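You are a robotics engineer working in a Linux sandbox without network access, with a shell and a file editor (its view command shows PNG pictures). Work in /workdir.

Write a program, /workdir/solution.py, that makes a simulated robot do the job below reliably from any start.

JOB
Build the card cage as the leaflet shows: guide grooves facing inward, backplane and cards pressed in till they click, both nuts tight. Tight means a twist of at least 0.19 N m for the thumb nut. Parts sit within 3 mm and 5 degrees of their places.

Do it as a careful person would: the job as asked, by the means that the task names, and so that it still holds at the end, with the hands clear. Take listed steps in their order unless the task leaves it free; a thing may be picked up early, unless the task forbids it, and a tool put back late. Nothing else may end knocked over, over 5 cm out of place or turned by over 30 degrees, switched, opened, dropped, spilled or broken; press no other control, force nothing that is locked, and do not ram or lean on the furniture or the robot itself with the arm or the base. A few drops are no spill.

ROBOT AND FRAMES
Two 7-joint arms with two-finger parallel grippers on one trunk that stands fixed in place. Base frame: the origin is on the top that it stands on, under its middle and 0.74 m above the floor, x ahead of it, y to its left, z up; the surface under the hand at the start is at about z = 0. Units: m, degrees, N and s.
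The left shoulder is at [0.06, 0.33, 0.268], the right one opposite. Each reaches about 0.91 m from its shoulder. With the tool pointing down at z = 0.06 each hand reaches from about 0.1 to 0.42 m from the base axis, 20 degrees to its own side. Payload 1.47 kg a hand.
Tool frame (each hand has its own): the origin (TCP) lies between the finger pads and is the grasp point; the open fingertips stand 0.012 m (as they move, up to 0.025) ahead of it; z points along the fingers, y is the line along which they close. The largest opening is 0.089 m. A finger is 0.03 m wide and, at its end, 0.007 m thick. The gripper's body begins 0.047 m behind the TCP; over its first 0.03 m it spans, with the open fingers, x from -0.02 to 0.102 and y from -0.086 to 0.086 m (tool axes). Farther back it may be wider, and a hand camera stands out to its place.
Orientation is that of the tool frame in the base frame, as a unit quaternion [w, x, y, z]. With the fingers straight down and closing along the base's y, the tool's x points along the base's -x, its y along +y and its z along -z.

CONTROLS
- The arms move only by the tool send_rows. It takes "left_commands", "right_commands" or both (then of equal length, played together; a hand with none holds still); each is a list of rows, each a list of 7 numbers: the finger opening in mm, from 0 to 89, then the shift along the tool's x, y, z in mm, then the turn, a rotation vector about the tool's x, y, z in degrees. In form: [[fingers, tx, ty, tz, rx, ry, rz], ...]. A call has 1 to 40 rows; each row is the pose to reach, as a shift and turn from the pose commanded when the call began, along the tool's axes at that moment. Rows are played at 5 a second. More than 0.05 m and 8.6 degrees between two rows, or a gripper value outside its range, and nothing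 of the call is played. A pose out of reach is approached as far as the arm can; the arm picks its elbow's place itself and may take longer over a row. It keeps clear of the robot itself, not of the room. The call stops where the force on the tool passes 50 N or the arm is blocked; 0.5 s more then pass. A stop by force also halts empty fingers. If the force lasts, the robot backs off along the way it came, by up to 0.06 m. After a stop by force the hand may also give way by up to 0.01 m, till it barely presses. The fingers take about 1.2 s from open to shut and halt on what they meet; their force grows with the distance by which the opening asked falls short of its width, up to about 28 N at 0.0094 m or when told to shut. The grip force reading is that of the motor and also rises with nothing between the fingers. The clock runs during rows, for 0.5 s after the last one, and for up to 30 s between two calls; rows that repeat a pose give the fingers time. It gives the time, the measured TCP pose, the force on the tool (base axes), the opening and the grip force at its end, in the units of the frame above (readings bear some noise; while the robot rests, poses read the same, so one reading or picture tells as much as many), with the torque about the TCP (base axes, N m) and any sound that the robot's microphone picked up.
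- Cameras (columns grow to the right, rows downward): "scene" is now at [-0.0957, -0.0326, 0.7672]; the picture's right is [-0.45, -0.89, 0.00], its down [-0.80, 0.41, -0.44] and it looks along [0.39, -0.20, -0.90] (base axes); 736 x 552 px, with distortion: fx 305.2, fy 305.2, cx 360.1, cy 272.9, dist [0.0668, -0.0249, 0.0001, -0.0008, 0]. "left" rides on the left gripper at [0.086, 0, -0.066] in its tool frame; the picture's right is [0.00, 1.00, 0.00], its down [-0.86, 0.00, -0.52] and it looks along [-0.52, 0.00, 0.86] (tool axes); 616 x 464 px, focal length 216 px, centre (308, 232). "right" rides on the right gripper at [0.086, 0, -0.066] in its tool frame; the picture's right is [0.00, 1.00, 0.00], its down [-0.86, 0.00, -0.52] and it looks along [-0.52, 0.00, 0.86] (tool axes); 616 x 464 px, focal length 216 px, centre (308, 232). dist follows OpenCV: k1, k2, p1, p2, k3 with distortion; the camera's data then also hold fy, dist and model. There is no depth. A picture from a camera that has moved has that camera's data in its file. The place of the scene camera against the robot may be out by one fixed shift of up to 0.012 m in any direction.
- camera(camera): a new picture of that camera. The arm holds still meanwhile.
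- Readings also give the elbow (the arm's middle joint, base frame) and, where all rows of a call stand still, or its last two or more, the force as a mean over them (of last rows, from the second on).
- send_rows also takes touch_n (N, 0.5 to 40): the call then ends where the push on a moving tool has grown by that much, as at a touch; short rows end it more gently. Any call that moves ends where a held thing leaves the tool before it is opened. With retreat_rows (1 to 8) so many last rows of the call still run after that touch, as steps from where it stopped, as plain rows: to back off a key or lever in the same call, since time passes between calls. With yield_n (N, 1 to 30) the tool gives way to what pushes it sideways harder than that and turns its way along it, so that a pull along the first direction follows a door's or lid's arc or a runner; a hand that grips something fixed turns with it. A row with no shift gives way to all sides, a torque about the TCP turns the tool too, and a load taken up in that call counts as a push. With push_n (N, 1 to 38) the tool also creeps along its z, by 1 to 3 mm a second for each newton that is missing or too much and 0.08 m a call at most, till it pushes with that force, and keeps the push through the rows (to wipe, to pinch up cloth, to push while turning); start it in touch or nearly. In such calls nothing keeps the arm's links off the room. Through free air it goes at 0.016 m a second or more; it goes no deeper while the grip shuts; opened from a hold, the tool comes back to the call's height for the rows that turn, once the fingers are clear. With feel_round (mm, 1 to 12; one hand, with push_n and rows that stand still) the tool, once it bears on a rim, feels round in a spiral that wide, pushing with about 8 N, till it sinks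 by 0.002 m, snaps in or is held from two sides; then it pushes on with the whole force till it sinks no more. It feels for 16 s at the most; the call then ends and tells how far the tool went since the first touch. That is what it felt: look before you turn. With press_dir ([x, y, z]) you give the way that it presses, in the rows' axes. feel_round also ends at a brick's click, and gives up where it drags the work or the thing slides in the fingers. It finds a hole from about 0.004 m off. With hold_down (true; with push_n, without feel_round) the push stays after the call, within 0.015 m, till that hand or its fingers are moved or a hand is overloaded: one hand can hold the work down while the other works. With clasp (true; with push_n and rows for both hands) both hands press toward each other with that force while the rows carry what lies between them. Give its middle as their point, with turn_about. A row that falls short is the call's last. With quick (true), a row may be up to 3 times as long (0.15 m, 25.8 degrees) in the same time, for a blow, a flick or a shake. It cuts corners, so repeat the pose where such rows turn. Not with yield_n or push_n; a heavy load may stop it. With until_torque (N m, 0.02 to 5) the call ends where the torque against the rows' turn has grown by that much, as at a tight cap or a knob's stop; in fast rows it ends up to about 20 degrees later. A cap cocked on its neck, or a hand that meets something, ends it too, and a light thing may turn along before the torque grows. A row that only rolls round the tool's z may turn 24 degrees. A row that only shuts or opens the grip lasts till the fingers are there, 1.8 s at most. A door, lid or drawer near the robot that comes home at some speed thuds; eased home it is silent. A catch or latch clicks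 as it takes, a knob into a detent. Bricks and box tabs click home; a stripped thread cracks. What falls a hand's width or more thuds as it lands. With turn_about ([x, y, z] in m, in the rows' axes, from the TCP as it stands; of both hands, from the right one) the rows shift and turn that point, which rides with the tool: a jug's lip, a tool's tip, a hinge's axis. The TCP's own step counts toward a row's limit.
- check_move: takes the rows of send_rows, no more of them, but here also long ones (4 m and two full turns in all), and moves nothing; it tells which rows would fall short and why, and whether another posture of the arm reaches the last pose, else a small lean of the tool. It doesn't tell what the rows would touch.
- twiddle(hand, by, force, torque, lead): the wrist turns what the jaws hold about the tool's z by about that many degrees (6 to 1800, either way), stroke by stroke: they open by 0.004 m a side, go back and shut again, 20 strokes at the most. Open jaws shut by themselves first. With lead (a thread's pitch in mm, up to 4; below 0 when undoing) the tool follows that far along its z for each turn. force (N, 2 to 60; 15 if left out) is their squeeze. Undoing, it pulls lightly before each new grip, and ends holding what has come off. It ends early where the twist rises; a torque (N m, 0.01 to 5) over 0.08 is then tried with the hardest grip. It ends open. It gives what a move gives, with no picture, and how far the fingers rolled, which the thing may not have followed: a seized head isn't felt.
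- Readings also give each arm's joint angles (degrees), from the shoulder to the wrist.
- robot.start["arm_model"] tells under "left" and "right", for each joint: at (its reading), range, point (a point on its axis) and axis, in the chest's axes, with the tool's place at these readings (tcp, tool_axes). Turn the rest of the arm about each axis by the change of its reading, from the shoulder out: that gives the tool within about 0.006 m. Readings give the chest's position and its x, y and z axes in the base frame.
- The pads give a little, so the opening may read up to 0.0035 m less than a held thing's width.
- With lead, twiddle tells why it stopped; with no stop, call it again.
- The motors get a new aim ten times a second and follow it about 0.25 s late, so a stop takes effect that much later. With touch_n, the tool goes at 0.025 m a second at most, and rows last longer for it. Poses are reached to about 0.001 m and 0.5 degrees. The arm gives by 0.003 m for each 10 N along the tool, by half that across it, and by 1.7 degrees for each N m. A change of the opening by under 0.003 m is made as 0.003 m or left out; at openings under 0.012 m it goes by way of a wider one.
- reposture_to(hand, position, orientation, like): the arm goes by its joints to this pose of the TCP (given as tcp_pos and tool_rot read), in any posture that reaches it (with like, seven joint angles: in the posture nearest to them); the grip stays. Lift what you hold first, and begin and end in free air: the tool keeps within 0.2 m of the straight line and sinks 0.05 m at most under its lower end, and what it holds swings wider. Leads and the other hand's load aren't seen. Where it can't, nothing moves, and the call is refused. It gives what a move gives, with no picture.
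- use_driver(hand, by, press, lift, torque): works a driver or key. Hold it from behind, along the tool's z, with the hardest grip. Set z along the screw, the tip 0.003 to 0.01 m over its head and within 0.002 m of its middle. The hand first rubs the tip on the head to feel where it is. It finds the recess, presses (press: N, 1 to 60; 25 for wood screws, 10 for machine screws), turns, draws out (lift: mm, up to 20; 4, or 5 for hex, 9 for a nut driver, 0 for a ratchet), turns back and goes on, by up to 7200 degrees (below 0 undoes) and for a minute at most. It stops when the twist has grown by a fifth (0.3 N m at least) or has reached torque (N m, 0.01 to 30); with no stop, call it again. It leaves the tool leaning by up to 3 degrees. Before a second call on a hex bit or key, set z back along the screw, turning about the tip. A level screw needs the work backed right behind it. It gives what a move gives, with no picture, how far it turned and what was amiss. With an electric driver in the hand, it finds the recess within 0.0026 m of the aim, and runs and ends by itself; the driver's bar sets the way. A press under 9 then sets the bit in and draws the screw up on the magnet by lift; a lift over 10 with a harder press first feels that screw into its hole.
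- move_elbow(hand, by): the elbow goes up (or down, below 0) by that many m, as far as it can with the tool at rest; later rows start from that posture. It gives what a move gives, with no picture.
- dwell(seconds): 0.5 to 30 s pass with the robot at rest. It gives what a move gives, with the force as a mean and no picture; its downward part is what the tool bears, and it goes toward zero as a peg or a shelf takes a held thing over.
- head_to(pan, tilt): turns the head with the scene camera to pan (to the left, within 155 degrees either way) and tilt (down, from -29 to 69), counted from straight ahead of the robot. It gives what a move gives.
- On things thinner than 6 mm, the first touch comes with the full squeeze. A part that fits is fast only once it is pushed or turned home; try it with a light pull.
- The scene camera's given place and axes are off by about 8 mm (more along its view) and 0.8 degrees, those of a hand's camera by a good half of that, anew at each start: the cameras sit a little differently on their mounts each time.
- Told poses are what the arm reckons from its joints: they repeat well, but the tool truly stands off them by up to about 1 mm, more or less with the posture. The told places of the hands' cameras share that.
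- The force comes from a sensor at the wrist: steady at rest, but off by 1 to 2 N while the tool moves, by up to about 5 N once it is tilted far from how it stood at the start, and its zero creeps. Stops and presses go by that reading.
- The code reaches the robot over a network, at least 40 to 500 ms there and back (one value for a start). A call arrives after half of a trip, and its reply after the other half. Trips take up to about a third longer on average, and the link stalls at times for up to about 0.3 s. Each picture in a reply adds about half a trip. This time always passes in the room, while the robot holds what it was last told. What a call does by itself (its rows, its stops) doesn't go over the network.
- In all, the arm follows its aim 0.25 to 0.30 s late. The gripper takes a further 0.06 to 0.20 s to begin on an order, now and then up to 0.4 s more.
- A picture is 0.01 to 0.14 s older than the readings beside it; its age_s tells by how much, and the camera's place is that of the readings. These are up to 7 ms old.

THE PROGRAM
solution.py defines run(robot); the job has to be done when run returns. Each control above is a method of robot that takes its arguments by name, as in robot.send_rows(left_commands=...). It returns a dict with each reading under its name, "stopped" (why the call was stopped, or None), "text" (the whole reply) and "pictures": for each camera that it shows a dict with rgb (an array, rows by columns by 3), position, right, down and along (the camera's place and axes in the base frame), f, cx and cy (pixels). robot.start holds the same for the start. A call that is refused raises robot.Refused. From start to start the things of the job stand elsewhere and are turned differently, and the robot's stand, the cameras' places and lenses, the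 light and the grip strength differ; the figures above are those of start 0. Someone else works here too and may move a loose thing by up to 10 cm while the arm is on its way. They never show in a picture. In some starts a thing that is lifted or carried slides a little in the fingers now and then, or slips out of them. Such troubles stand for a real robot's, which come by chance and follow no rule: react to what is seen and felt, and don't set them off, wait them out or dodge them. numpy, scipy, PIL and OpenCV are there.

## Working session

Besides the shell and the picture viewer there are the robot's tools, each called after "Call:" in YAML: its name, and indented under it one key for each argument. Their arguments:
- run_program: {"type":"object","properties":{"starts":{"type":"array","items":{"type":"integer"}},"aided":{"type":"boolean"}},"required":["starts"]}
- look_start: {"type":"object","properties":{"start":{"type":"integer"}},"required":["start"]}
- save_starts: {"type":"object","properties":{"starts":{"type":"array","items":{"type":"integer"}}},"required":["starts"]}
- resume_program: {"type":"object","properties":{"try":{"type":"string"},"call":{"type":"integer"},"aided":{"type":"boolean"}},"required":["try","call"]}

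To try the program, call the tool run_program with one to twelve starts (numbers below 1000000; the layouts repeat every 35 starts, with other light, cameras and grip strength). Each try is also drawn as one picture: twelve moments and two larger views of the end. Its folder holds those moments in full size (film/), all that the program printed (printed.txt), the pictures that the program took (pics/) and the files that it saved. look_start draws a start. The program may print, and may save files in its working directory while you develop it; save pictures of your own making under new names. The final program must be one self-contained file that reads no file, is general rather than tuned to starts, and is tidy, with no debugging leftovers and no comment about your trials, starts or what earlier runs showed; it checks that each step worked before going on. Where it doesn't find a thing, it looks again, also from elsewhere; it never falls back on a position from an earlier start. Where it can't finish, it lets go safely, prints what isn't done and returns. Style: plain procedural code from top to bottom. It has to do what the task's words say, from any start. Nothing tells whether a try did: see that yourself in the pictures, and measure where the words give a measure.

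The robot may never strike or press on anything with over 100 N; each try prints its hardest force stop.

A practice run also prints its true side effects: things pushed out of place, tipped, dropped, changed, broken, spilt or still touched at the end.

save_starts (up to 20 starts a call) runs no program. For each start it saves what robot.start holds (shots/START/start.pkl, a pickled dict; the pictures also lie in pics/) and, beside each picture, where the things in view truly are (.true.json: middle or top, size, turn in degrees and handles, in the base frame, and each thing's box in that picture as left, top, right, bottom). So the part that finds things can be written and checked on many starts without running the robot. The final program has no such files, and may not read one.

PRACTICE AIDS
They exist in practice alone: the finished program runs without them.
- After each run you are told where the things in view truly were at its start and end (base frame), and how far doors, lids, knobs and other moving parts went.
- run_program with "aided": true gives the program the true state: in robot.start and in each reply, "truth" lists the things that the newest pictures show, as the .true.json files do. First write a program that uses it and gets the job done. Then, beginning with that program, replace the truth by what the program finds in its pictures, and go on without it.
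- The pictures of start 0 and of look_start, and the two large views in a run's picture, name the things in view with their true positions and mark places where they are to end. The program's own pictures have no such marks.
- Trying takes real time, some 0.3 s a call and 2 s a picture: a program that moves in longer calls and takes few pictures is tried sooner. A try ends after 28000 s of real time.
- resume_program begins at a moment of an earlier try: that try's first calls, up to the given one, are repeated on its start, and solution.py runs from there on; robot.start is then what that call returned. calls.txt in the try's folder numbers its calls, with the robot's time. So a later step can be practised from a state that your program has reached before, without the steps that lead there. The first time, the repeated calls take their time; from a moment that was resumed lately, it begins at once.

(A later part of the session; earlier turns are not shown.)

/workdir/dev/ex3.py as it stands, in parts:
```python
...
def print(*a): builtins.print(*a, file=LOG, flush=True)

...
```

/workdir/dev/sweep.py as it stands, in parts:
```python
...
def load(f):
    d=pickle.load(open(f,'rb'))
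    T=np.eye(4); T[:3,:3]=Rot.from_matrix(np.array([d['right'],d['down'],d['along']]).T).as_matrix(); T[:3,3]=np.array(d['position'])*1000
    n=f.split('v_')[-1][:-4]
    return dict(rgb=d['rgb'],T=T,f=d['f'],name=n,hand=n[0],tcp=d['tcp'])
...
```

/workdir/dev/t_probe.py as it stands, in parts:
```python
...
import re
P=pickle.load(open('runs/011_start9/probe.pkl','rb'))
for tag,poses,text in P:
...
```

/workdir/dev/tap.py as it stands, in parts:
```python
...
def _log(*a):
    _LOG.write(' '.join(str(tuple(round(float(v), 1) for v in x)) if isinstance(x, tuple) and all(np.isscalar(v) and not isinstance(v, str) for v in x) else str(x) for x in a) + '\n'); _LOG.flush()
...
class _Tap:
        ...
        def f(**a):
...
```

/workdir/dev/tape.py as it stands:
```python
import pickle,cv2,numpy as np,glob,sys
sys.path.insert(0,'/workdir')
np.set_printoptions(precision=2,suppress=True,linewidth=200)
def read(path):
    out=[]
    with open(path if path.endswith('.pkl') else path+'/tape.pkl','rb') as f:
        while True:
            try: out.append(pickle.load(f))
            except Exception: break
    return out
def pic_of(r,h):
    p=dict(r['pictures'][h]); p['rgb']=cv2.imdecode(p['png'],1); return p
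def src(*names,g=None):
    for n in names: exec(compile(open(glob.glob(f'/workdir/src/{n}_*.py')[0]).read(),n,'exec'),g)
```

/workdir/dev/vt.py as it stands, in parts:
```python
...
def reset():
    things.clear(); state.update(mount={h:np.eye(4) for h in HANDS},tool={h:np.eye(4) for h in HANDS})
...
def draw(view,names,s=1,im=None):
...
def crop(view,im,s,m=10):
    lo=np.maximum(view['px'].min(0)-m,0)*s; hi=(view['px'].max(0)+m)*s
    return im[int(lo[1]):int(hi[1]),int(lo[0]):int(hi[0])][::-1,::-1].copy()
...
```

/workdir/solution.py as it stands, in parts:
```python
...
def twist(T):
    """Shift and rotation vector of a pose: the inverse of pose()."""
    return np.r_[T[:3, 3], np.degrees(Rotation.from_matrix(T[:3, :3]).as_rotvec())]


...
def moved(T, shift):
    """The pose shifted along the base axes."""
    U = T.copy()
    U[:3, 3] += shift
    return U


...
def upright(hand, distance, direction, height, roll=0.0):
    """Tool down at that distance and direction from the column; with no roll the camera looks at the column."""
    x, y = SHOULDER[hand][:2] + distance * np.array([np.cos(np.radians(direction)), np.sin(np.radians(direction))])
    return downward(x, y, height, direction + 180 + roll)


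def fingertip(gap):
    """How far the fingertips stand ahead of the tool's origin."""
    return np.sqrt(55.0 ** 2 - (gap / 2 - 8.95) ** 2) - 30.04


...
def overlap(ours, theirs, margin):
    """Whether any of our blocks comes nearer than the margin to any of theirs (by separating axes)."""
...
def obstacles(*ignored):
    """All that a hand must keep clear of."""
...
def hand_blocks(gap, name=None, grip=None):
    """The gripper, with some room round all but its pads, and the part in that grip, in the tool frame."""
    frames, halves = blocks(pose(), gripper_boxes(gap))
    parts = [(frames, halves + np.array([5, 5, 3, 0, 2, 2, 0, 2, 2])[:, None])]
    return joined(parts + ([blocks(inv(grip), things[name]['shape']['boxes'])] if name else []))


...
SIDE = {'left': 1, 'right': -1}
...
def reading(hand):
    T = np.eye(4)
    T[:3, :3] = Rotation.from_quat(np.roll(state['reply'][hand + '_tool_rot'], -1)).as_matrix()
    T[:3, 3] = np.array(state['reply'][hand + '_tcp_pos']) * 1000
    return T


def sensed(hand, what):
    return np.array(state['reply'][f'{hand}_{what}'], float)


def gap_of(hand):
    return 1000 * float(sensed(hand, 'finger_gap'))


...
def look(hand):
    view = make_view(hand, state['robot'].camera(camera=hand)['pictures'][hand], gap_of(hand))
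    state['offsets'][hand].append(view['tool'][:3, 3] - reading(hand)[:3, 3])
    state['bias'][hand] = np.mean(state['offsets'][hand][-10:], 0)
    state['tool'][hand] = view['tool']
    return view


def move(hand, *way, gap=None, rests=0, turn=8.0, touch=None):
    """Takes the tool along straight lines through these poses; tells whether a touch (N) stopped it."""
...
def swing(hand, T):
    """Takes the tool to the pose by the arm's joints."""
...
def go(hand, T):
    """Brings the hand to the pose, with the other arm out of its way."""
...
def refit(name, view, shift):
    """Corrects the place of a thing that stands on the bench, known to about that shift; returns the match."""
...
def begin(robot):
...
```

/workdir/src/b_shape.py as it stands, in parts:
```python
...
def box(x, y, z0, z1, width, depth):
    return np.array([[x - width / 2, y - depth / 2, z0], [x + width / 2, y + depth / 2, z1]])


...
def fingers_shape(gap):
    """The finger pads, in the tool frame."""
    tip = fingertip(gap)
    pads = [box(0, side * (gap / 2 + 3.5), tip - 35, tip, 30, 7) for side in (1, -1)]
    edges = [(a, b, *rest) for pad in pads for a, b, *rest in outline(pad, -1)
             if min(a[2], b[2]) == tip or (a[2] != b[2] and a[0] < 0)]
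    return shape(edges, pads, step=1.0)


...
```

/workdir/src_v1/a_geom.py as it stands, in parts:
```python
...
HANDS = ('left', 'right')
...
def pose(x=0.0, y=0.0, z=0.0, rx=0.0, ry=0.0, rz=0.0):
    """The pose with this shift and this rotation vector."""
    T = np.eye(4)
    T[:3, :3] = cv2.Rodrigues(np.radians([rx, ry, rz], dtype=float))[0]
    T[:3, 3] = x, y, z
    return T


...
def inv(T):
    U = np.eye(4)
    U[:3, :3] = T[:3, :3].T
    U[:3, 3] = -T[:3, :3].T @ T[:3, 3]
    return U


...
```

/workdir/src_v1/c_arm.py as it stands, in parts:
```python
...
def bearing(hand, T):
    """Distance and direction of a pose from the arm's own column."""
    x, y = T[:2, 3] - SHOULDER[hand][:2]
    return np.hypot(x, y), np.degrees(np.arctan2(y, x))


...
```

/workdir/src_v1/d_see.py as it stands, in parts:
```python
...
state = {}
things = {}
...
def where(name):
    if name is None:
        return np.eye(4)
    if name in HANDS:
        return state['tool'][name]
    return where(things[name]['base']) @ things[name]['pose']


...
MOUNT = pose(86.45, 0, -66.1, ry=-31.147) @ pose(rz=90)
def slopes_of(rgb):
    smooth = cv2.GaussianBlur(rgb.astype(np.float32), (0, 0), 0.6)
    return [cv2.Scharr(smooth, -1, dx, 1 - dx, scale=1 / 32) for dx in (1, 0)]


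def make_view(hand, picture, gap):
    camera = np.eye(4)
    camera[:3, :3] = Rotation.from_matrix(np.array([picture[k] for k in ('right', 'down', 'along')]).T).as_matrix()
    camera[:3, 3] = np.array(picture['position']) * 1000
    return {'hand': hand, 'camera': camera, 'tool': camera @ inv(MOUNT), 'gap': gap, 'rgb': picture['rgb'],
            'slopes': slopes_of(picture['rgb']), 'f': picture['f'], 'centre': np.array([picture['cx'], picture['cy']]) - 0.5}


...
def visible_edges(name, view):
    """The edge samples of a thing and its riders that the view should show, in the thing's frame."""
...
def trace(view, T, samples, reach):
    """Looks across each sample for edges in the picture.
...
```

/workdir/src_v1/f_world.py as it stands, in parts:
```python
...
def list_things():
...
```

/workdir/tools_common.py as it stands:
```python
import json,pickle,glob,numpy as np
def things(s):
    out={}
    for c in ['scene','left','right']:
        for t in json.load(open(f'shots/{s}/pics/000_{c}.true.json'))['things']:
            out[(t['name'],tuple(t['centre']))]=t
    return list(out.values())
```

```bash
cd /workdir && tail -22 runs/012_start3/log.txt | cut -c1-230; cat > /tmp/f2.py <<'E'
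import sys; sys.path.insert(0,'/workdir/dev')
from vt import *
from collections import defaultdict
out=pickle.load(open('/tmp/fing.pkl','rb')); reset(); list_things()
for hand in HANDS:
  G=defaultdict(list)
  for d,h,M,M0,mx,v in out:
    if h!=hand: continue
    state['mount'][h]=M@inv(MOUNT)@pose(z=1.1 if h=='left' else -1.1)@MOUNT; f={**v,'rgb':mx,'slopes':slopes_of(mx)}
    things['fingers']={'shape':fingers_shape(f['gap']),'pose':f['tool'],'base':None}; sm=visible_edges('fingers',f)
    w,o,a,_=trace(f,where('fingers'),sm,4); w=w/(1+(o/2.5)**2)**2; k=np.arange(len(w)),w.argmax(1); w,o=w[k],o[k]; g=defaultdict(list)
    for p,t,ww,oo,aa in zip(sm[0],sm[1],w,o,a):
        ax=int(abs(t).argmax()); q=p.round(0); q[ax]=0 if ax!=2 else 10*np.round(q[2]/10)
        if ww>0.1: g[('xyz'[ax],*q.tolist())].append((oo,*aa[:3]))
    for k in g: G[k].append(np.median(g[k],0))
  print(hand,f['gap'])
  for k in sorted(G): A=np.array(G[k]); print('  ',k,len(A),np.median(A,0),'sd',A[:,0].std().round(2))
d,h,M,M0,mx,v=out[-2]; state['mount'][h]=M0; f={**v,'rgb':mx,'slopes':slopes_of(mx)}
things['fingers']={'shape':fingers_shape(f['gap']),'pose':f['tool'],'base':None}
im=draw(f,['fingers'],5); cv2.imwrite('/tmp/m.png',crop(f,im,5,25)[::-1,::-1])
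E
python3 /tmp/f2.py
```

```text
  [36] camera left 
   refit backplane 0.9 [-0.24 -0.05 -0.03 -0.48 -0.18  0.07] TRUE-EST [-1.2  0.6  2.8] yaw 0.3 tilt 0
  [37] 78s send l  p=[128.4 117.7 175.8] F=[0.1, 0.1, 0.0] M=[-0.03, 0.03, 0.01] g=25.6  
  [38] 80s send l  p=[127.9 118.3  50.9] F=[0.1, 0.2, -0.1] M=[-0.04, 0.02, 0.01] g=25.6  
  [39] camera left 
   refit backplane 0.84 [-0.27 -0.31  0.29 -0.   -0.   -0.03] TRUE-EST [-0.9  0.9  2.5] yaw 0.3 tilt 0
  [40] 82s send l {'touch_n': 5} p=[128.6 118.6  27.6] F=[0.2, -0.2, 0.5] M=[-0.03, 0.02, 0.0] g=25.6 STOP stopped in row 3 (left hand): the force on the tool changed by as much as was asked; the c 
Traceback (most recent call last):
  File "solution.py", line 1297, in run
    _run(_Tap(robot))
    ~~~~^^^^^^^^^^^^^
  File "solution.py", line 1231, in run
    install(name)
    ~~~~~~~^^^^^^
  File "solution.py", line 1148, in install
    take(hand, name, grip, width)
    ~~~~^^^^^^^^^^^^^^^^^^^^^^^^^
  File "solution.py", line 1076, in take
    raise RuntimeError(f'the fingers met something at the {name}')
RuntimeError: the fingers met something at the backplane

cpu 20.519207477000002
left 88.8
   ('x', 0.0, -45.0, 12.0) 1 [ 0.88  0.   -1.77 -0.89] sd 0.0
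   ('x', 0.0, -44.0, 12.0) 16 [ 1.31 -0.   -1.86 -1.07] sd 0.71
   ('x', 0.0, 44.0, 12.0) 16 [ 1.38 -0.    1.87 -1.06] sd 0.81
   ('x', 0.0, 45.0, 12.0) 1 [ 0.54 -0.    1.73 -0.95] sd 0.0
   ('y', 15.0, 0.0, 12.0) 16 [ 1.53 -1.58  0.   -1.43] sd 1.02
   ('z', -15.0, -45.0, -20.0) 1 [ 0.61  0.86 -2.08 -0.  ] sd 0.0
   ('z', -15.0, -45.0, -10.0) 1 [ 0.66  0.78 -1.87 -0.  ] sd 0.0
   ('z', -15.0, -45.0, -0.0) 1 [ 0.59  0.74 -1.77 -0.  ] sd 0.0
   ('z', -15.0, -45.0, 10.0) 1 [ 0.9   0.69 -1.66 -0.  ] sd 0.0
   ('z', -15.0, -44.0, -20.0) 16 [ 0.69  0.97 -2.18  0.  ] sd 0.49
   ('z', -15.0, -44.0, -10.0) 16 [ 0.73  0.89 -2.02  0.  ] sd 0.46
   ('z', -15.0, -44.0, -0.0) 16 [ 0.64  0.82 -1.86 -0.  ] sd 0.42
   ('z', -15.0, -44.0, 10.0) 16 [ 0.77  0.76 -1.74 -0.  ] sd 0.4
   ('z', -15.0, 44.0, -20.0) 16 [0.71 0.96 2.2  0.  ] sd 0.43
   ('z', -15.0, 44.0, -10.0) 16 [0.67 0.89 2.03 0.  ] sd 0.38
   ('z', -15.0, 44.0, 0.0) 16 [0.61 0.82 1.87 0.  ] sd 0.37
   ('z', -15.0, 44.0, 10.0) 16 [ 0.66  0.76  1.75 -0.  ] sd 0.35
right 88.8
   ('x', 0.0, -45.0, 12.0) 1 [ 1.48 -0.   -2.04 -1.28] sd 0.0
   ('x', 0.0, -44.0, 12.0) 16 [ 1.18 -0.   -1.85 -1.04] sd 0.41
   ('x', 0.0, 44.0, 12.0) 16 [ 1.51 -0.    1.84 -1.04] sd 0.48
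   ('x', 0.0, 45.0, 12.0) 1 [ 1.14 -0.    1.91 -1.11] sd 0.0
   ('y', 15.0, 0.0, 12.0) 16 [ 1.83 -1.56  0.   -1.4 ] sd 0.65
   ('z', -15.0, -45.0, -20.0) 1 [ 1.07  1.13 -2.35  0.  ] sd 0.0
   ('z', -15.0, -45.0, -10.0) 1 [ 0.78  0.99 -2.05 -0.  ] sd 0.0
   ('z', -15.0, -45.0, -0.0) 1 [ 0.73  0.98 -2.03  0.  ] sd 0.0
   ('z', -15.0, -45.0, 10.0) 1 [ 1.93  0.86 -1.79 -0.  ] sd 0.0
   ('z', -15.0, -44.0, -20.0) 16 [ 0.52  0.93 -2.17  0.  ] sd 0.37
   ('z', -15.0, -44.0, -10.0) 16 [ 0.46  0.87 -2.02 -0.  ] sd 0.33
   ('z', -15.0, -44.0, -0.0) 16 [ 0.33  0.8  -1.86 -0.  ] sd 0.3
   ('z', -15.0, -44.0, 10.0) 16 [ 0.37  0.75 -1.74  0.  ] sd 0.3
   ('z', -15.0, 44.0, -20.0) 16 [ 0.81  0.97  2.17 -0.  ] sd 0.4
   ('z', -15.0, 44.0, -10.0) 16 [ 0.8   0.9   2.01 -0.  ] sd 0.37
   ('z', -15.0, 44.0, 0.0) 16 [0.79 0.83 1.85 0.  ] sd 0.33
   ('z', -15.0, 44.0, 10.0) 16 [ 0.8   0.78  1.73 -0.  ] sd 0.28
   ('z', -15.0, 45.0, -20.0) 1 [-0.11  1.02  2.3  -0.  ] sd 0.0
   ('z', -15.0, 45.0, -10.0) 1 [-0.02  0.96  2.16  0.  ] sd 0.0
   ('z', -15.0, 45.0, 0.0) 1 [ 0.04  0.86  1.93 -0.  ] sd 0.0
   ('z', -15.0, 45.0, 10.0) 1 [ 0.4   0.81  1.82 -0.  ] sd 0.0
```

View /tmp/m.png

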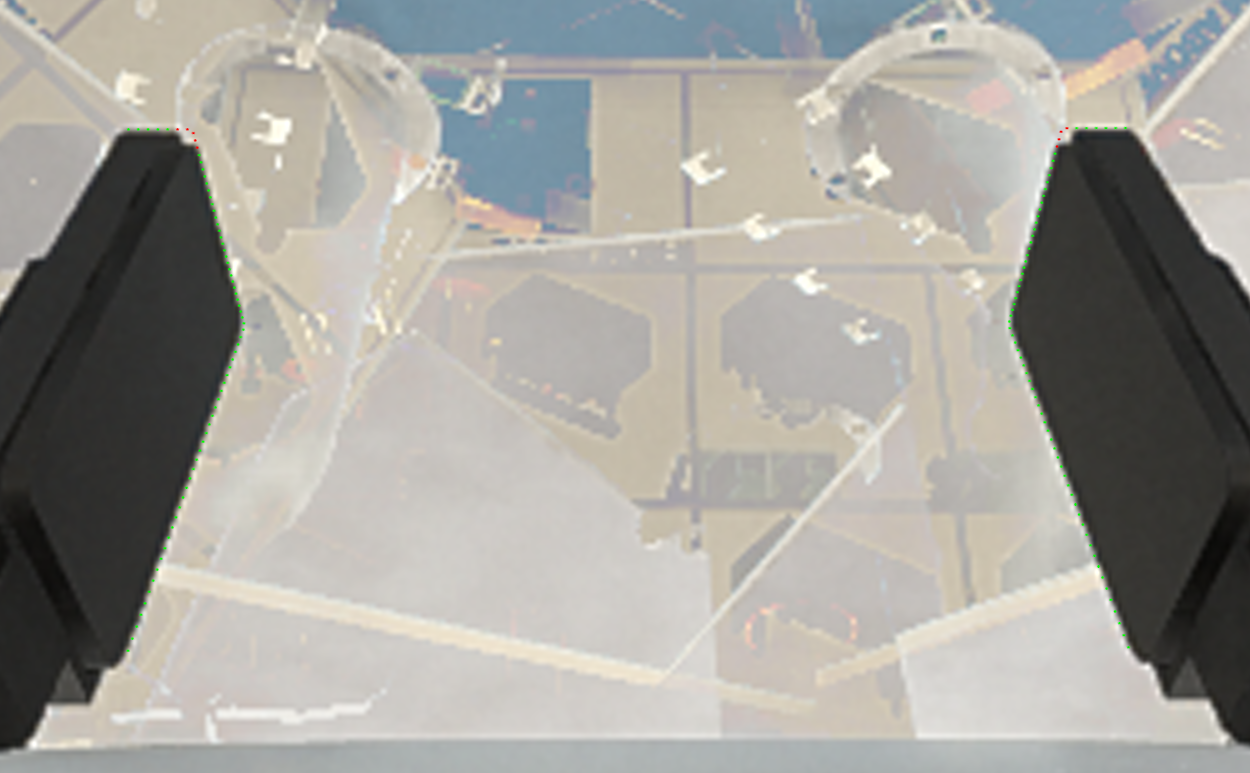

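```bash
cd /workdir && cat > /tmp/b.py <<'E'
import sys; sys.path.insert(0,'/workdir/dev')
from vt import *
for d in ['runs/012_start1','runs/012_start6','runs/012_start9']:
    last=None; out={'left':[],'right':[]}
    for n,a,r in read(d):
        if isinstance(r,str): continue
        if n=='camera':
            h=a['camera']; v=make_view(h,pic_of(r,h),89); p=np.array(last[h+'_tcp_pos'])*1000
            out[h].append(np.r_[bearing(h,v['tool']),p[2],v['tool'][:3,3]-p])
        elif 'left_tcp_pos' in r: last=r
    for h in HANDS:
        A=np.array(out[h]); print(d,h,len(A),A[:,3:].mean(0),A[:,3:].std(0)); 
        if len(A)>20: print(A[::max(1,len(A)//10)].round(1))
E
python3 /tmp/b.py
```

```text
runs/012_start1 left 93 [-0.55 -0.52 -0.58] [0.17 0.18 0.22]
[[300.2 -37.  330.3  -0.4  -0.5  -0.7]
 [243.3 -20.7  66.3  -0.5  -0.4  -0.6]
 [322.   26.7 126.9  -0.6  -0.7  -0.4]
 [274.6  -6.6 133.4  -0.3  -0.4  -0.5]
 [333.  -25.  131.   -0.6  -0.5  -0.4]
 [258.9 -30.6 242.   -0.4  -0.3  -0.8]
 [222.9 -35.  130.1  -0.6  -0.3  -0.6]
 [453.  -51.1 137.1  -0.6  -0.5  -0.7]
 [281.8 -17.6 250.   -0.8  -0.5  -0.6]
 [256.1 -11.7 178.2  -0.3  -0.4  -0.9]
 [153.  -15.9 175.   -0.5  -0.6  -0.5]]
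runs/012_start1 right 11 [-0.21  0.32  1.  ] [0.21 0.23 0.2 ]
runs/012_start6 left 11 [ 0.47 -0.83 -0.74] [0.21 0.13 0.19]
runs/012_start6 right 49 [-0.33  0.05  1.13] [0.15 0.13 0.17]
[[299.9  37.1 330.1  -0.2   0.1   1.3]
 [299.7  36.9 328.6  -0.4   0.1   1.3]
 [519.6  -6.6 328.5  -0.4  -0.    1.3]
 [277.7   9.8 132.5  -0.5  -0.1   1.1]
 [313.1  13.  133.1  -0.5  -0.1   1. ]
 [350.8  15.6 133.1  -0.3   0.3   1.2]
 [388.7  17.7 132.5  -0.3   0.2   1.2]
 [433.7   4.4 129.8  -0.1   0.2   0.9]
 [432.5   4.4 128.5  -0.   -0.2   1.3]
 [430.8   4.5 131.3  -0.4  -0.1   1. ]
 [399.7   1.5 130.3  -0.5   0.    1.3]
 [399.6   1.6 129.3  -0.3   0.1   1. ]
 [399.2   1.5 128.7  -0.4  -0.1   1. ]]
runs/012_start9 left 67 [-0.73 -0.57 -0.69] [0.19 0.25 0.3 ]
[[299.2 -37.1 330.1  -0.9  -0.1  -1.1]
 [301.7  47.6 175.9  -0.5  -0.8  -0.4]
 [398.9 -20.1 242.3  -0.8  -0.5  -0.4]
 [407.4 -25.5 132.7  -0.6  -0.6  -1. ]
 [313.   23.3 127.9  -0.8  -0.8  -0.6]
 [343.9 -43.2 129.9  -0.7  -0.6  -0.7]
 [324.2 -37.1 133.7  -0.4  -0.4  -0.7]
 [297.5 -23.2 242.4  -0.5  -0.3  -0.9]
 [344.9 -21.7 207.   -0.6  -0.7  -0.8]
 [572.4 -60.3 136.3  -1.   -0.8  -0.5]
 [388.4 -39.1 207.1  -0.9  -0.6  -0.8]
 [407.6 -34.7 181.7  -0.5  -0.3  -0.8]]
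runs/012_start9 right 6 [-0.6   0.37  1.19] [0.13 0.17 0.13]
```

```bash
cd /workdir && python3 - <<'E'
p='src/b_shape.py'; s=open(p).read()
s=s.replace('''    """The finger pads, in the tool frame."""
    tip = fingertip(gap)
    pads = [box(0, side * (gap / 2 + 3.5), tip - 35, tip, 30, 7) for side in (1, -1)]
''','''    """The finger pads as they show in a picture, in the tool frame."""
    tip = fingertip(gap) - 0.9
    pads = [box(0, side * (gap / 2 + 3.5), tip - 35, tip, 29.4, 6.6) for side in (1, -1)]
''')
open(p,'w').write(s)
E
cat > dev/probe2.py <<'E'


def run(robot):
    begin(robot)
    _log('things z', {n: twist(where(n)).round(2).tolist() for n in ('rack', 'holder', 'cage', 'backplane')})
    for hand in HANDS:
        room = obstacles(); room = room[0][1:], room[1][1:]
        spots_ = [upright(hand, r, b * SIDE[hand], 25, roll) for r in (260, 330, 400, 480) for b in (-60, -45, -30, -15, 0, 15) for roll in (0,)]
        parts = hand_blocks(25)
        spots_ = [T for T in spots_ if not overlap((T @ parts[0], parts[1]), room, 12) and 100 < T[0, 3] < 450 and abs(T[1, 3]) < 450]
        for T in spots_[::max(1, len(spots_) // 2)][:2]:
            go(hand, moved(T, (0, 0, 170)))
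            move(hand, moved(T, (0, 0, 60)), gap=25, rests=3)
            view = look(hand)
            for n in ('rack', 'holder', 'cage', 'backplane'):
                if np.linalg.norm(where(n)[:2, 3] - T[:2, 3]) < 230:
                    refit(n, view, 1.5); _log('  z of', n, where(n)[2, 3])
            move(hand, moved(T, (0, 0, 6)), rests=3)
            for z in (3, 2, 1, 0, -1, -2, -3, -4):
                move(hand, moved(T, (0, 0, z)), rests=4)
                _log('TOUCH', hand, bearing(hand, T), 'aim tip', round(T[2, 3] + z - fingertip(gap_of(hand)), 2), 'cam-frame tip', round(where(hand)[2, 3] - fingertip(gap_of(hand)), 2), 'bias', state['bias'][hand][2].round(2), 'F', sensed(hand, 'wrist_force')[2])
            move(hand, moved(T, (0, 0, 170)))
E
cat src/[a-z]_*.py dev/probe2.py > solution.py; echo "_RESUME = None" >> solution.py; cat dev/tap.py >> solution.py; python3 -m py_compile solution.py
```

```text
(no output)
```

Call:
run_program:
  starts: [3,9]

```text
start 3: the program ran to its end; ended at 141 s after 78 calls; force stops 0; side effects: none; picture: runs/013_start3/film.png
truly, at the start (base frame, m): cage chassis middle [0.26, -0.1, 0.064], turned -90.0 degrees; card guide middle [0.299, 0.205, 0.048], turned 90.0 degrees; card guide middle [0.299, 0.165, 0.048], turned 90.0 degrees; card guide middle [0.299, 0.125, 0.048], turned 90.0 degrees; card guide middle [0.299, 0.085, 0.048], turned 90.0 degrees; card guide middle [0.351, 0.205, 0.048], turned -90.0 degrees; card guide middle [0.351, 0.165, 0.048], turned -90.0 degrees; card guide middle [0.351, 0.125, 0.048], turned -90.0 degrees; card guide middle [0.351, 0.085, 0.048], turned -90.0 degrees; hold-down bar middle [0.13, -0.132, 0.006], turned -86.0 degrees; backplane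 middle [0.132, 0.14, 0.008], turned -123.0 degrees; red card middle [0.295, -0.372, 0.053], turned -90.0 degrees; green card middle [0.295, -0.284, 0.053], turned -90.0 degrees; blue card middle [0.295, -0.416, 0.053], turned -90.0 degrees; yellow card middle [0.295, -0.328, 0.053], turned -90.0 degrees; thumb nut middle [0.416, -0.34, 0.007], turned -116.0 degrees
truly, at the end (base frame, m): cage chassis middle [0.26, -0.1, 0.064], turned -90.0 degrees; card guide middle [0.299, 0.205, 0.048], turned 90.0 degrees; card guide middle [0.299, 0.165, 0.048], turned 90.0 degrees; card guide middle [0.299, 0.125, 0.048], turned 90.0 degrees; card guide middle [0.299, 0.085, 0.048], turned 90.0 degrees; card guide middle [0.351, 0.205, 0.048], turned -90.0 degrees; card guide middle [0.351, 0.165, 0.048], turned -90.0 degrees; card guide middle [0.351, 0.125, 0.048], turned -90.0 degrees; card guide middle [0.351, 0.085, 0.048], turned -90.0 degrees; hold-down bar middle [0.13, -0.132, 0.006], turned -86.0 degrees; backplane middle [0.132, 0.14, 0.008], turned -123.0 degrees; red card middle [0.295, -0.372, 0.053], turned -90.0 degrees; green card middle [0.295, -0.284, 0.053], turned -90.0 degrees; blue card middle [0.295, -0.416, 0.053], turned -90.0 degrees; yellow card middle [0.295, -0.328, 0.053], turned -90.0 degrees; thumb nut middle [0.416, -0.34, 0.007], turned -116.0 degrees

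start 9: the program ran to its end; ended at 164 s after 78 calls; force stops 0; side effects: none; picture: runs/013_start9/film.png
truly, at the start (base frame, m): cage chassis middle [0.374, 0.145, 0.064], turned -101.0 degrees; card guide middle [0.349, 0.455, 0.048], turned 90.0 degrees; card guide middle [0.349, 0.415, 0.048], turned 90.0 degrees; card guide middle [0.349, 0.375, 0.048], turned 90.0 degrees; card guide middle [0.349, 0.335, 0.048], turned 90.0 degrees; card guide middle [0.401, 0.455, 0.048], turned -90.0 degrees; card guide middle [0.401, 0.415, 0.048], turned -90.0 degrees; card guide middle [0.401, 0.375, 0.048], turned -90.0 degrees; card guide middle [0.401, 0.335, 0.048], turned -90.0 degrees; hold-down bar middle [0.111, -0.035, 0.006], turned -88.0 degrees; backplane middle [0.279, 0.57, 0.008], turned -154.0 degrees; red card middle [0.345, -0.122, 0.053], turned -90.0 degrees; green card middle [0.345, -0.034, 0.053], turned -90.0 degrees; blue card middle [0.345, -0.166, 0.053], turned -90.0 degrees; yellow card middle [0.345, -0.078, 0.053], turned -90.0 degrees; thumb nut middle [0.307, -0.319, 0.007], turned 68.0 degrees
truly, at the end (base frame, m): cage chassis middle [0.374, 0.145, 0.064], turned -101.0 degrees; card guide middle [0.349, 0.455, 0.048], turned 90.0 degrees; card guide middle [0.349, 0.415, 0.048], turned 90.0 degrees; card guide middle [0.349, 0.375, 0.048], turned 90.0 degrees; card guide middle [0.349, 0.335, 0.048], turned 90.0 degrees; card guide middle [0.401, 0.455, 0.048], turned -90.0 degrees; card guide middle [0.401, 0.415, 0.048], turned -90.0 degrees; card guide middle [0.401, 0.375, 0.048], turned -90.0 degrees; card guide middle [0.401, 0.335, 0.048], turned -90.0 degrees; hold-down bar middle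 [0.111, -0.035, 0.006], turned -88.0 degrees; backplane middle [0.279, 0.57, 0.008], turned -154.0 degrees; red card middle [0.345, -0.122, 0.053], turned -90.0 degrees; green card middle [0.345, -0.034, 0.053], turned -90.0 degrees; blue card middle [0.345, -0.166, 0.053], turned -90.0 degrees; yellow card middle [0.345, -0.078, 0.053], turned -90.0 degrees; thumb nut middle [0.307, -0.319, 0.007], turned 68.0 degrees
```

```bash
cd /workdir && for s in 3 9; do grep -E 'TOUCH|z of|things z|Error' runs/013_start$s/log.txt | cut -c1-200; done
```

```text
things z {'rack': [294.59, -350.45, 1.55, 0.08, 0.11, -90.13], 'holder': [324.71, 144.71, -1.11, 0.01, -0.12, 90.09], 'cage': [260.01, -100.35, 2.0, -0.15, 0.05, -90.16], 'backplane': [130.42, 138.86,
  z of holder -0.25086413880975256
TOUCH left (260.0, 0.0) aim tip 3.15 cam-frame tip 3.23 bias -0.92 F 0.3
TOUCH left (260.0, 0.0) aim tip 2.15 cam-frame tip 2.63 bias -0.92 F 0.3
TOUCH left (260.0, 0.0) aim tip 1.15 cam-frame tip 1.33 bias -0.92 F 0.2
TOUCH left (260.0, 0.0) aim tip 0.15 cam-frame tip 0.33 bias -0.92 F 0.1
TOUCH left (260.0, 0.0) aim tip -0.85 cam-frame tip -0.57 bias -0.92 F 0.8
TOUCH left (260.0, 0.0) aim tip -1.85 cam-frame tip -0.67 bias -0.92 F 3.2
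TOUCH left (260.0, 0.0) aim tip -2.85 cam-frame tip -0.67 bias -0.92 F 6.6
TOUCH left (260.0, 0.0) aim tip -3.85 cam-frame tip -0.67 bias -0.92 F 9.7
  z of holder -0.7284629805178431
TOUCH left (330.0, 0.0) aim tip 3.15 cam-frame tip 3.14 bias -0.91 F 0.0
TOUCH left (330.0, 0.0) aim tip 2.15 cam-frame tip 2.24 bias -0.91 F -0.1
TOUCH left (330.0, 0.0) aim tip 1.15 cam-frame tip 1.14 bias -0.91 F 0.2
TOUCH left (330.0, 0.0) aim tip 0.15 cam-frame tip 0.04 bias -0.91 F 0.0
TOUCH left (330.0, 0.0) aim tip -0.85 cam-frame tip -0.66 bias -0.91 F 1.0
TOUCH left (330.0, 0.0) aim tip -1.85 cam-frame tip -0.66 bias -0.91 F 3.0
TOUCH left (330.0, 0.0) aim tip -2.85 cam-frame tip -0.66 bias -0.91 F 5.8
TOUCH left (330.0, 0.0) aim tip -3.85 cam-frame tip -0.66 bias -0.91 F 8.6
  z of rack 0.5720541228376822
TOUCH right (400.0, -15.0) aim tip 3.14 cam-frame tip 3.78 bias 1.44 F 0.2
TOUCH right (400.0, -15.0) aim tip 2.14 cam-frame tip 2.58 bias 1.44 F 0.0
TOUCH right (400.0, -15.0) aim tip 1.14 cam-frame tip 1.78 bias 1.44 F 0.6
TOUCH right (400.0, -15.0) aim tip 0.14 cam-frame tip 1.68 bias 1.44 F 5.3
TOUCH right (400.0, -15.0) aim tip -0.86 cam-frame tip 1.68 bias 1.44 F 5.1
TOUCH right (400.0, -15.0) aim tip -1.85 cam-frame tip 1.69 bias 1.44 F 7.6
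TOUCH right (400.0, -15.0) aim tip -2.85 cam-frame tip 1.69 bias 1.44 F 10.1
TOUCH right (400.0, -15.0) aim tip -3.85 cam-frame tip 1.69 bias 1.44 F 12.6
things z {'rack': [344.66, -100.43, 0.93, -0.02, 0.02, -89.88], 'holder': [373.48, 394.83, -1.2, 0.11, 0.13, 90.14], 'cage': [372.48, 144.02, -0.04, 0.02, 0.21, -100.5], 'backplane': [277.6, 569.86, -
  z of cage -0.6577375820564447
TOUCH left (260.0, -60.0) aim tip 3.16 cam-frame tip 2.85 bias -0.71 F 0.1
TOUCH left (260.0, -60.0) aim tip 2.16 cam-frame tip 1.95 bias -0.71 F 0.1
TOUCH left (260.0, -60.0) aim tip 1.16 cam-frame tip 0.95 bias -0.71 F 0.1
TOUCH left (260.0, -60.0) aim tip 0.16 cam-frame tip -0.35 bias -0.71 F -0.1
TOUCH left (260.0, -60.0) aim tip -0.84 cam-frame tip -0.65 bias -0.71 F 2.6
TOUCH left (260.0, -60.0) aim tip -1.84 cam-frame tip -0.65 bias -0.71 F 2.4
TOUCH left (260.0, -60.0) aim tip -2.84 cam-frame tip -0.65 bias -0.71 F 6.5
TOUCH left (260.0, -60.0) aim tip -3.84 cam-frame tip -0.65 bias -0.71 F 9.7
  z of rack 0.6269743609814586
TOUCH right (260.0, 60.0) aim tip 3.15 cam-frame tip 2.97 bias 1.32 F 0.2
TOUCH right (260.0, 60.0) aim tip 2.15 cam-frame tip 1.87 bias 1.32 F 0.1
TOUCH right (260.0, 60.0) aim tip 1.15 cam-frame tip 1.57 bias 1.32 F 2.6
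TOUCH right (260.0, 60.0) aim tip 0.15 cam-frame tip 1.57 bias 1.32 F 3.6
TOUCH right (260.0, 60.0) aim tip -0.85 cam-frame tip 1.57 bias 1.32 F 6.8
TOUCH right (260.0, 60.0) aim tip -1.85 cam-frame tip 1.57 bias 1.32 F 10.0
TOUCH right (260.0, 60.0) aim tip -2.84 cam-frame tip 1.58 bias 1.32 F 13.2
TOUCH right (260.0, 60.0) aim tip -3.84 cam-frame tip 1.58 bias 1.32 F 16.2
TOUCH right (330.0, 0.0) aim tip 3.15 cam-frame tip 3.27 bias 1.32 F 0.0
TOUCH right (330.0, 0.0) aim tip 2.15 cam-frame tip 2.27 bias 1.32 F 0.2
TOUCH right (330.0, 0.0) aim tip 1.15 cam-frame tip 1.67 bias 1.32 F 1.5
TOUCH right (330.0, 0.0) aim tip 0.15 cam-frame tip 1.67 bias 1.32 F 3.3
TOUCH right (330.0, 0.0) aim tip -0.85 cam-frame tip 1.67 bias 1.32 F 6.0
TOUCH right (330.0, 0.0) aim tip -1.85 cam-frame tip 1.67 bias 1.32 F 8.9
TOUCH right (330.0, 0.0) aim tip -2.85 cam-frame tip 1.57 bias 1.32 F 11.5
TOUCH right (330.0, 0.0) aim tip -3.84 cam-frame tip 1.58 bias 1.32 F 14.4
```

```bash
cd /workdir && grep -n -B8 -A3 REFUSED runs/012_start9/log.txt | cut -c1-330 | head -40; grep PLAN runs/012_start9/log.txt; ls runs/012_start9; cat dev/t_plan.py; cat dev/probe.py | head -60
```

```text
474-   let in bar (0.0, 0.0) [ 0.24  0.07 13.12  0.05 -0.03 -0.15]
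475-  [303] 521s send l  p=[395.8  98.6 147.4] F=[0.9, 0.0, 0.5] M=[0.0, 0.13, 0.0] g=30.4  
476-  [304] 522s send l  p=[395.5  98.  181.7] F=[0.8, -0.2, 0.6] M=[0.01, 0.13, -0.01] g=30.4  
477-  [305] camera left 
478-   refit cage 0.71 [-0.14 -0.15  0.12  0.    0.    0.04] TRUE-EST [-0.5  1.   1.1] yaw -0.4 tilt 0
479-   rider bar 0.71 [ 0.25 -0.37 -1.07  0.17  0.04 -0.03] TRUE-EST [-0.8  0.5  2.2] yaw 179.6 tilt 0
480-==== first nut at call 305
481-PLAN first nut left 5 [  0.     0.    27.85 127.28 127.28  -0.  ] (571.8, -77.4) (372.2, -13.8)
482:  [305] reposture_to REFUSED it found no way there; nothing moved
483-Traceback (most recent call last):
484-  File "solution.py", line 841, in use
485-    note_reply(getattr(state['robot'], control)(**arguments))
PLAN backplane left 7 [ 20.     9.    28.49 127.28 127.28  -0.  ] (323.4, 47.7) (363.5, -30.8)
PLAN guide 1 left 16 [  0.     0.    91.93 127.28 127.28  -0.  ] (287.5, 0.9) (398.5, -20.0)
PLAN guide 2 left 8 [  -0.     -0.     91.93 -127.28  127.28    0.  ] (292.0, 8.7) (407.7, -25.6)
PLAN guide 3 left 6 [  -0.     -0.     91.93 -127.28  127.28    0.  ] (299.6, 16.3) (420.0, -30.9)
PLAN guide 4 left 6 [  -0.     -0.     91.93 -127.28  127.28    0.  ] (313.2, 23.4) (435.4, -35.8)
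PLAN guide 5 left 6 [  0.     0.    91.93 127.28 127.28  -0.  ] (361.6, 20.1) (344.3, -43.2)
PLAN guide 6 left 6 [  0.     0.    91.93 127.28 127.28  -0.  ] (350.0, 13.9) (324.2, -37.2)
PLAN guide 7 left 6 [  0.     0.    91.93 127.28 127.28  -0.  ] (342.3, 7.4) (308.6, -30.5)
PLAN guide 8 left 7 [  0.     0.    91.93 127.28 127.28  -0.  ] (339.4, 0.7) (297.3, -23.3)
PLAN red card left 2 [  0.     0.   108.5  127.28 127.28  -0.  ] (534.7, -57.8) (348.4, -21.4)
PLAN green card left 3 [  0.     0.   108.5  127.28 127.28  -0.  ] (461.9, -52.1) (357.1, -27.8)
PLAN blue card left 4 [  0.     0.   108.5  127.28 127.28  -0.  ] (572.1, -60.3) (371.1, -33.7)
PLAN yellow card left 3 [  0.     0.   108.5  127.28 127.28  -0.  ] (497.7, -55.3) (388.5, -39.1)
PLAN bar left 33 [  0.    41.38  30.68 122.05 122.05 -10.68] (369.1, -82.1) (391.9, -29.3)
PLAN first nut left 5 [  0.     0.    27.85 127.28 127.28  -0.  ] (571.8, -77.4) (372.2, -13.8)
calls.txt
film
film.png
log.txt
pics
printed.txt
snap_111.pkl
snap_128.pkl
snap_149.pkl
snap_166.pkl
snap_183.pkl
snap_200.pkl
snap_225.pkl
snap_246.pkl
snap_267.pkl
snap_288.pkl
snap_305.pkl
snap_34.pkl
snap_56.pkl
snap_73.pkl
snap_90.pkl
solution.py
tape.pkl
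import sys; sys.path.insert(0,'/workdir/dev')
from vt import *
W=pickle.load(open('dev/W010.pkl','rb'))
def setup(s):
    reset(); list_things(); tr=truth(s); state['working']='left'
    for n in ('cage','holder','rack','bar'): put(n,tr[n])
    put('backplane',tr['board'])
    for n,x in zip(('green','yellow','red','blue'),RACK_SLOTS): things[n+' card']['pose']=pose(x,0,4)
    if s in W: put('leaflet',W[s]['leaflet'])
    N=tr['nuts']+[W[s][n] for n in NUTS if s in W and W[s][n][2,3]>-100 and all(np.linalg.norm(W[s][n][:2,3]-T[:2,3])>20 for T in tr['nuts'])]
    for n,T in zip(NUTS,N): put(n,pose(*T[:2,3]))
    return len(N)
def lean_of(G): return int(round(np.degrees(np.arcsin(-G[2,0]))))
if __name__=='__main__':
  for s in [int(a) for a in sys.argv[1:]] or range(35):
    nn=setup(s); out=[]; t0=time.time()
    for n in ['backplane']+GUIDES+CARDS+['bar']+NUTS[:nn]:
        lift={'bar':12,'nut':6}.get(kind(n),0); goals=[where('cage')@T for T in seats(n)]; p=plan(n,goals,lift); tag=''
        if (p is None or p[0]>60) and kind(n) in('backplane','bar','nut'):
            r=plan_relay(n,goals,lift,lambda T:True)
            if r and (p is None or r[0]<p[0]):
                tag=f'R({r[1][0]}{lean_of(r[3])},{r[3][0,3]:.0f},{r[3][1,3]:.0f}>{r[4][0,3]:.0f},{r[4][1,3]:.0f})'; put(n,r[4]); state['working']=r[1]; p=plan(n,goals,lift)
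        if p is None: out.append(f'{kind(n)[:2]}:FAIL'); put(n,goals[0],'cage'); continue
        state['working']=p[1]; put(n,p[4],'cage'); l=lean_of(p[3])
        out.append((kind(n)[:2]+':' if n in('backplane','guide 1','red card','bar','first nut') else '')+tag+p[1][0]+('y' if abs(p[3][1,1])>0.7 else '')+(f'@{p[3][1,3]:.0f}' if n=='bar' and abs(p[3][1,3])>25 else '')+(f'{l:+d}' if l else '')+(f'[{p[0]:.0f}]' if p[0]>25 else ''))
    print(s,' '.join(out),f'{time.time()-t0:.0f}s',flush=True)
MOUNT = pose(86.45, 0, -66.1, ry=-31.147) @ pose(rz=90)
state = {}
def call(name, **a):
    r = getattr(state['robot'], name)(**a)
    if name not in ('camera','check_move'): state['reply'] = r
    return r
def tool(hand):
    r = state['reply']; T = np.eye(4)
    T[:3, :3] = Rotation.from_quat(np.roll(r[hand + '_tool_rot'], -1)).as_matrix(); T[:3, 3] = np.array(r[hand + '_tcp_pos']) * 1000
    return T
def fly(hand, T):
    q = posture(hand, T)
    if q is None: return False
    try:
        call('reposture_to', hand=hand, position=(T[:3, 3] / 1000).tolist(), orientation=np.roll(Rotation.from_matrix(T[:3, :3]).as_quat(), 1).tolist(), like=q.tolist())
    except state['robot'].Refused as e:
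        return False
    return True
def run(robot):
    import pickle
    state.update(robot=robot, reply=robot.start); out=[]
    side = {'left': 1, 'right': -1}
    for hand in HANDS:
        T = tool(hand)
        if T[2, 3] < 320:
            n = int(np.ceil((330 - T[2, 3]) / 45))
            call('send_rows', **{hand + '_commands': [[28, 0, 0, (T[2, 3] - 330) * (k + 1) / n, 0, 0, 0] for k in range(n)]})
    hand='left'
    fly(hand, upright(hand, 210, bearing(hand, tool(hand))[1], 330)); fly(hand, upright(hand, 210, 105 * side[hand], 330)); fly(hand, upright(hand, 380, 105 * side[hand], 300))
    h='right'
    def chk(tag, P):
        A = tool(h)
        try: r = call('check_move', right_commands=[[28.0, *map(float, twist(inv(A) @ T))] for T in P])['text']
        except state['robot'].Refused as e: r = str(e)
        out.append((tag, P, r)); pickle.dump(out, open('probe.pkl', 'wb'))
    for roll in (0, 45, 90, 135, 158):
        for lean in (0, -20, 20, -40):
            U = lambda r, z, d=10: upright(h, r, d, z, roll) @ pose(ry=-lean)
            if not fly(h, U(300, 330)): out.append((('nofly', roll, lean), None, '')); continue
            for z in (28, 102, 230): chk(('own', roll, lean, z), [U(330 - 6.5 * k, z) for k in range(39)])
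            chk(('far', roll, lean, 28), [U(500, 200)] + [U(640 + 6 * k, 28) for k in range(38)])
            chk(('far', roll, lean, 230), [U(500, 230)] + [U(640 + 6 * k, 230) for k in range(38)])
    for roll in (0, 45, 90, 135):
        fly(h, upright(h, 330, 50, 330, roll)); R = upright(h, 0, 75, 0, roll)
        for z in (28, 102, 230):
            chk(('other', roll, 0, z), [moved(R, (np.array([60 + (280 - 5.5 * k) * .7, 330 - (280 - 5.5 * k) * .714, z]) - R[:3, 3])) for k in range(39)])
            chk(('trunk', roll, 0, z), [moved(R, (np.array([250 - 6.5 * k, -20, z]) - R[:3, 3])) for k in range(39)])
```

```bash
cd /workdir && python3 - <<'E'
import sys; sys.path.insert(0,'dev')
from tape import *
T=read('runs/012_start9')
print(T[-1][:2]); 
for n,a,r in T[-4:-1]:
    print(n,{k:r.get(k) for k in ('left_tcp_pos','left_tool_rot','left_joint angles','right_joint angles','right_elbow','left_elbow')})
import collections
P=pickle.load(open('runs/011_start9/probe.pkl','rb'))
import re
c=collections.Counter(re.sub(r'[-\d.]+','#',l)[:150] for t,p,r in P for l in re.split(r'[\n;]',r))
for k,v in c.most_common(25): print(v,k)
E
```

```text
('reposture_to', {'hand': 'left', 'position': [0.1850098397263541, -0.22765927768654873, 0.1745892935942262], 'like': [77.4116179525911, 22.10487203163899, 0.05354580077781179, 97.00998391422058, -0.04373118089532113, 60.887911430262534, 107.5], 'orientation': [-1.7198593408998413e-05, 0.9658862891715747, 0.2589665055230826, 0.0001584668313366396]})
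send_rows {'left_tcp_pos': [0.3958, 0.0986, 0.1474], 'left_tool_rot': [0.065, -0.637, 0.766, 0.053], 'left_joint angles': [39.2, -2.3, -0.6, 133.1, -10.6, 54.2, -55.3], 'right_joint angles': [-100.8, -19.4, -3.4, 119.9, -1.2, 79.3, 1.2], 'right_elbow': [0.0659, -0.283, 0.5621], 'left_elbow': [0.0919, 0.305, 0.5631]}
send_rows {'left_tcp_pos': [0.3955, 0.098, 0.1817], 'left_tool_rot': [0.065, -0.637, 0.766, 0.053], 'left_joint angles': [39.2, -5.2, -0.3, 130.1, -9.9, 60.0, -56.2], 'right_joint angles': [-100.8, -19.4, -3.4, 119.9, -1.2, 79.3, 1.2], 'right_elbow': [0.0659, -0.283, 0.5621], 'left_elbow': [0.08, 0.3139, 0.5648]}
camera {'left_tcp_pos': None, 'left_tool_rot': None, 'left_joint angles': None, 'right_joint angles': None, 'right_elbow': None, 'left_elbow': None}
124  short by # m and # degrees
122  no clear posture reaches the last pose from here)
9 right hand would fall short: row #, #, #, #, #, #, #, #, #, #, #, #, #, #, #, #, #, #, #, #, #, #, #, #, #, #, #, #, #, #, #, #, #, #, #, #, #, # (row
7 right hand would fall short: row #, #, #, #, #, #, #, #, #, #, #, #, #, #, #, #, #, #, #, #, #, #, #, #, #, #, #, #, # (row #: the arm is stretched
7 right hand would fall short: row #, #, #, #, # (row #: the arm would meet the robot's body
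6 right hand would fall short: row #, # (row #: the arm would meet the robot's body
6 right hand would fall short: row #, #, #, #, #, #, #, # (row #: the arm would meet the robot's body
5 right hand would fall short: row #, #, #, #, #, #, #, #, #, #, #, #, #, # (row #: joint # at its end (# is at the shoulder)
5 right hand would fall short: row #, #, #, #, #, #, #, #, #, #, #, #, #, #, #, #, #, #, #, #, #, #, # (row #: the arm is stretched
5 right hand would fall short: row #, #, #, #, #, #, #, #, #, # (row #: the arm would meet the robot's body
4 right hand would fall short: row #, #, #, # (row #: the arm would meet the robot's body
4 right hand would fall short: row #, #, #, #, #, #, #, #, # (row #: the arm would meet the robot's body
3 right hand would fall short: row #, #, #, #, #, #, #, # (row #: joint #, # at its end (# is at the shoulder)
3 right hand would fall short: row #, #, #, #, #, #, # (row #: the arm would meet the robot's body
3 right hand would fall short: row #, #, #, #, #, #, #, #, #, #, #, #, #, # (row #: the arm is stretched
3 right hand would fall short: row #, #, #, #, #, #, #, #, #, #, #, #, #, #, #, #, #, # (row #: the arm would meet the other arm
2 right hand would fall short: row #, #, # (row #: the arm would meet the robot's body
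2 right hand would fall short: row # (row #: the arm would meet the robot's body
2 right hand would fall short: row # (row #: the arm is stretched
2 right hand would fall short: row #, #, #, #, #, #, #, #, #, #, #, #, #, #, #, #, #, # (row #: the arm is stretched
2 right hand would fall short: row #, #, #, #, #, #, #, #, #, #, #, #, #, #, #, #, #, #, #, #, #, #, #, #, #, #, #, #, #, #, #, #, #, # (row #: the arm 
2 right hand would fall short: row #, #, #, #, #, #, #, #, #, #, #, #, #, #, #, #, #, #, #, #, #, #, #, # (row #: the arm is stretched
2 right hand would fall short: row #, #, #, #, #, # (row #: the arm would meet the robot's body
2 right hand would fall short: row #, #, #, #, #, #, #, #, #, #, #, #, # (row #: the arm would meet the robot's body
2 right hand would fall short: row #, #, #, #, #, #, #, #, #, #, # (row #: the arm would meet the robot's body
```

```bash
cd /workdir && cat > dev/probe3.py <<'E'


def survey():
    pass
def run(robot):
    import pickle
    begin(robot); out = []
    h = 'left'
    go(h, upright(h, 400, -37, 330))
    def chk(tag, P):
        A = reading(h)
        try: r = robot.check_move(left_commands=[[28.0, *map(float, twist(inv(A) @ T))] for T in P])['text']
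        except robot.Refused as e: r = str(e)
        out.append((tag, P, r)); pickle.dump(out, open('probe.pkl', 'wb'))
    for roll in (0, -100, 100):
        swing(h, upright(h, 400, -50, 330, roll)); move(h, gap=38, rests=5)
        for r in (260, 330, 400, 480, 570, 650):
            for z in (28, 175, 330):
                chk((roll, r, z), [upright(h, r, -55 - k, z, roll) for k in range(40)])
    def tr(tag, T):
        try: swing(h, T); _log('OK', tag, sensed(h, 'joint angles'))
        except RuntimeError as e: _log('NO', tag, e)
    for roll in (107.5, -107.5, 0):
        for b in (-77.4, -75, -72):
            tr('home', upright(h, 400, -35, 180, 56))
            tr((roll, b), upright(h, 571.8, b, 175, roll))
E
cat src/[a-z]_*.py dev/probe3.py > solution.py; echo "_RESUME = None" >> solution.py; cat dev/tap.py >> solution.py; python3 -m py_compile solution.py
```

```text
(no output)
```

Call:
run_program:
  starts: [9]

```text
start 9: the program ran to its end; ended at 90 s after 84 calls; force stops 0; side effects: none; picture: runs/014_start9/film.png
truly, at the start (base frame, m): cage chassis middle [0.374, 0.145, 0.064], turned -101.0 degrees; card guide middle [0.349, 0.455, 0.048], turned 90.0 degrees; card guide middle [0.349, 0.415, 0.048], turned 90.0 degrees; card guide middle [0.349, 0.375, 0.048], turned 90.0 degrees; card guide middle [0.349, 0.335, 0.048], turned 90.0 degrees; card guide middle [0.401, 0.455, 0.048], turned -90.0 degrees; card guide middle [0.401, 0.415, 0.048], turned -90.0 degrees; card guide middle [0.401, 0.375, 0.048], turned -90.0 degrees; card guide middle [0.401, 0.335, 0.048], turned -90.0 degrees; hold-down bar middle [0.111, -0.035, 0.006], turned -88.0 degrees; backplane middle [0.279, 0.57, 0.008], turned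 -154.0 degrees; red card middle [0.345, -0.122, 0.053], turned -90.0 degrees; green card middle [0.345, -0.034, 0.053], turned -90.0 degrees; blue card middle [0.345, -0.166, 0.053], turned -90.0 degrees; yellow card middle [0.345, -0.078, 0.053], turned -90.0 degrees; thumb nut middle [0.307, -0.319, 0.007], turned 68.0 degrees
truly, at the end (base frame, m): cage chassis middle [0.374, 0.145, 0.064], turned -101.0 degrees; card guide middle [0.349, 0.455, 0.048], turned 90.0 degrees; card guide middle [0.349, 0.415, 0.048], turned 90.0 degrees; card guide middle [0.349, 0.375, 0.048], turned 90.0 degrees; card guide middle [0.349, 0.335, 0.048], turned 90.0 degrees; card guide middle [0.401, 0.455, 0.048], turned -90.0 degrees; card guide middle [0.401, 0.415, 0.048], turned -90.0 degrees; card guide middle [0.401, 0.375, 0.048], turned -90.0 degrees; card guide middle [0.401, 0.335, 0.048], turned -90.0 degrees; hold-down bar middle [0.111, -0.035, 0.006], turned -88.0 degrees; backplane middle [0.279, 0.57, 0.008], turned -154.0 degrees; red card middle [0.345, -0.122, 0.053], turned -90.0 degrees; green card middle [0.345, -0.034, 0.053], turned -90.0 degrees; blue card middle [0.345, -0.166, 0.053], turned -90.0 degrees; yellow card middle [0.345, -0.078, 0.053], turned -90.0 degrees; thumb nut middle [0.184, -0.228, 0.007], turned 98.0 degrees
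```

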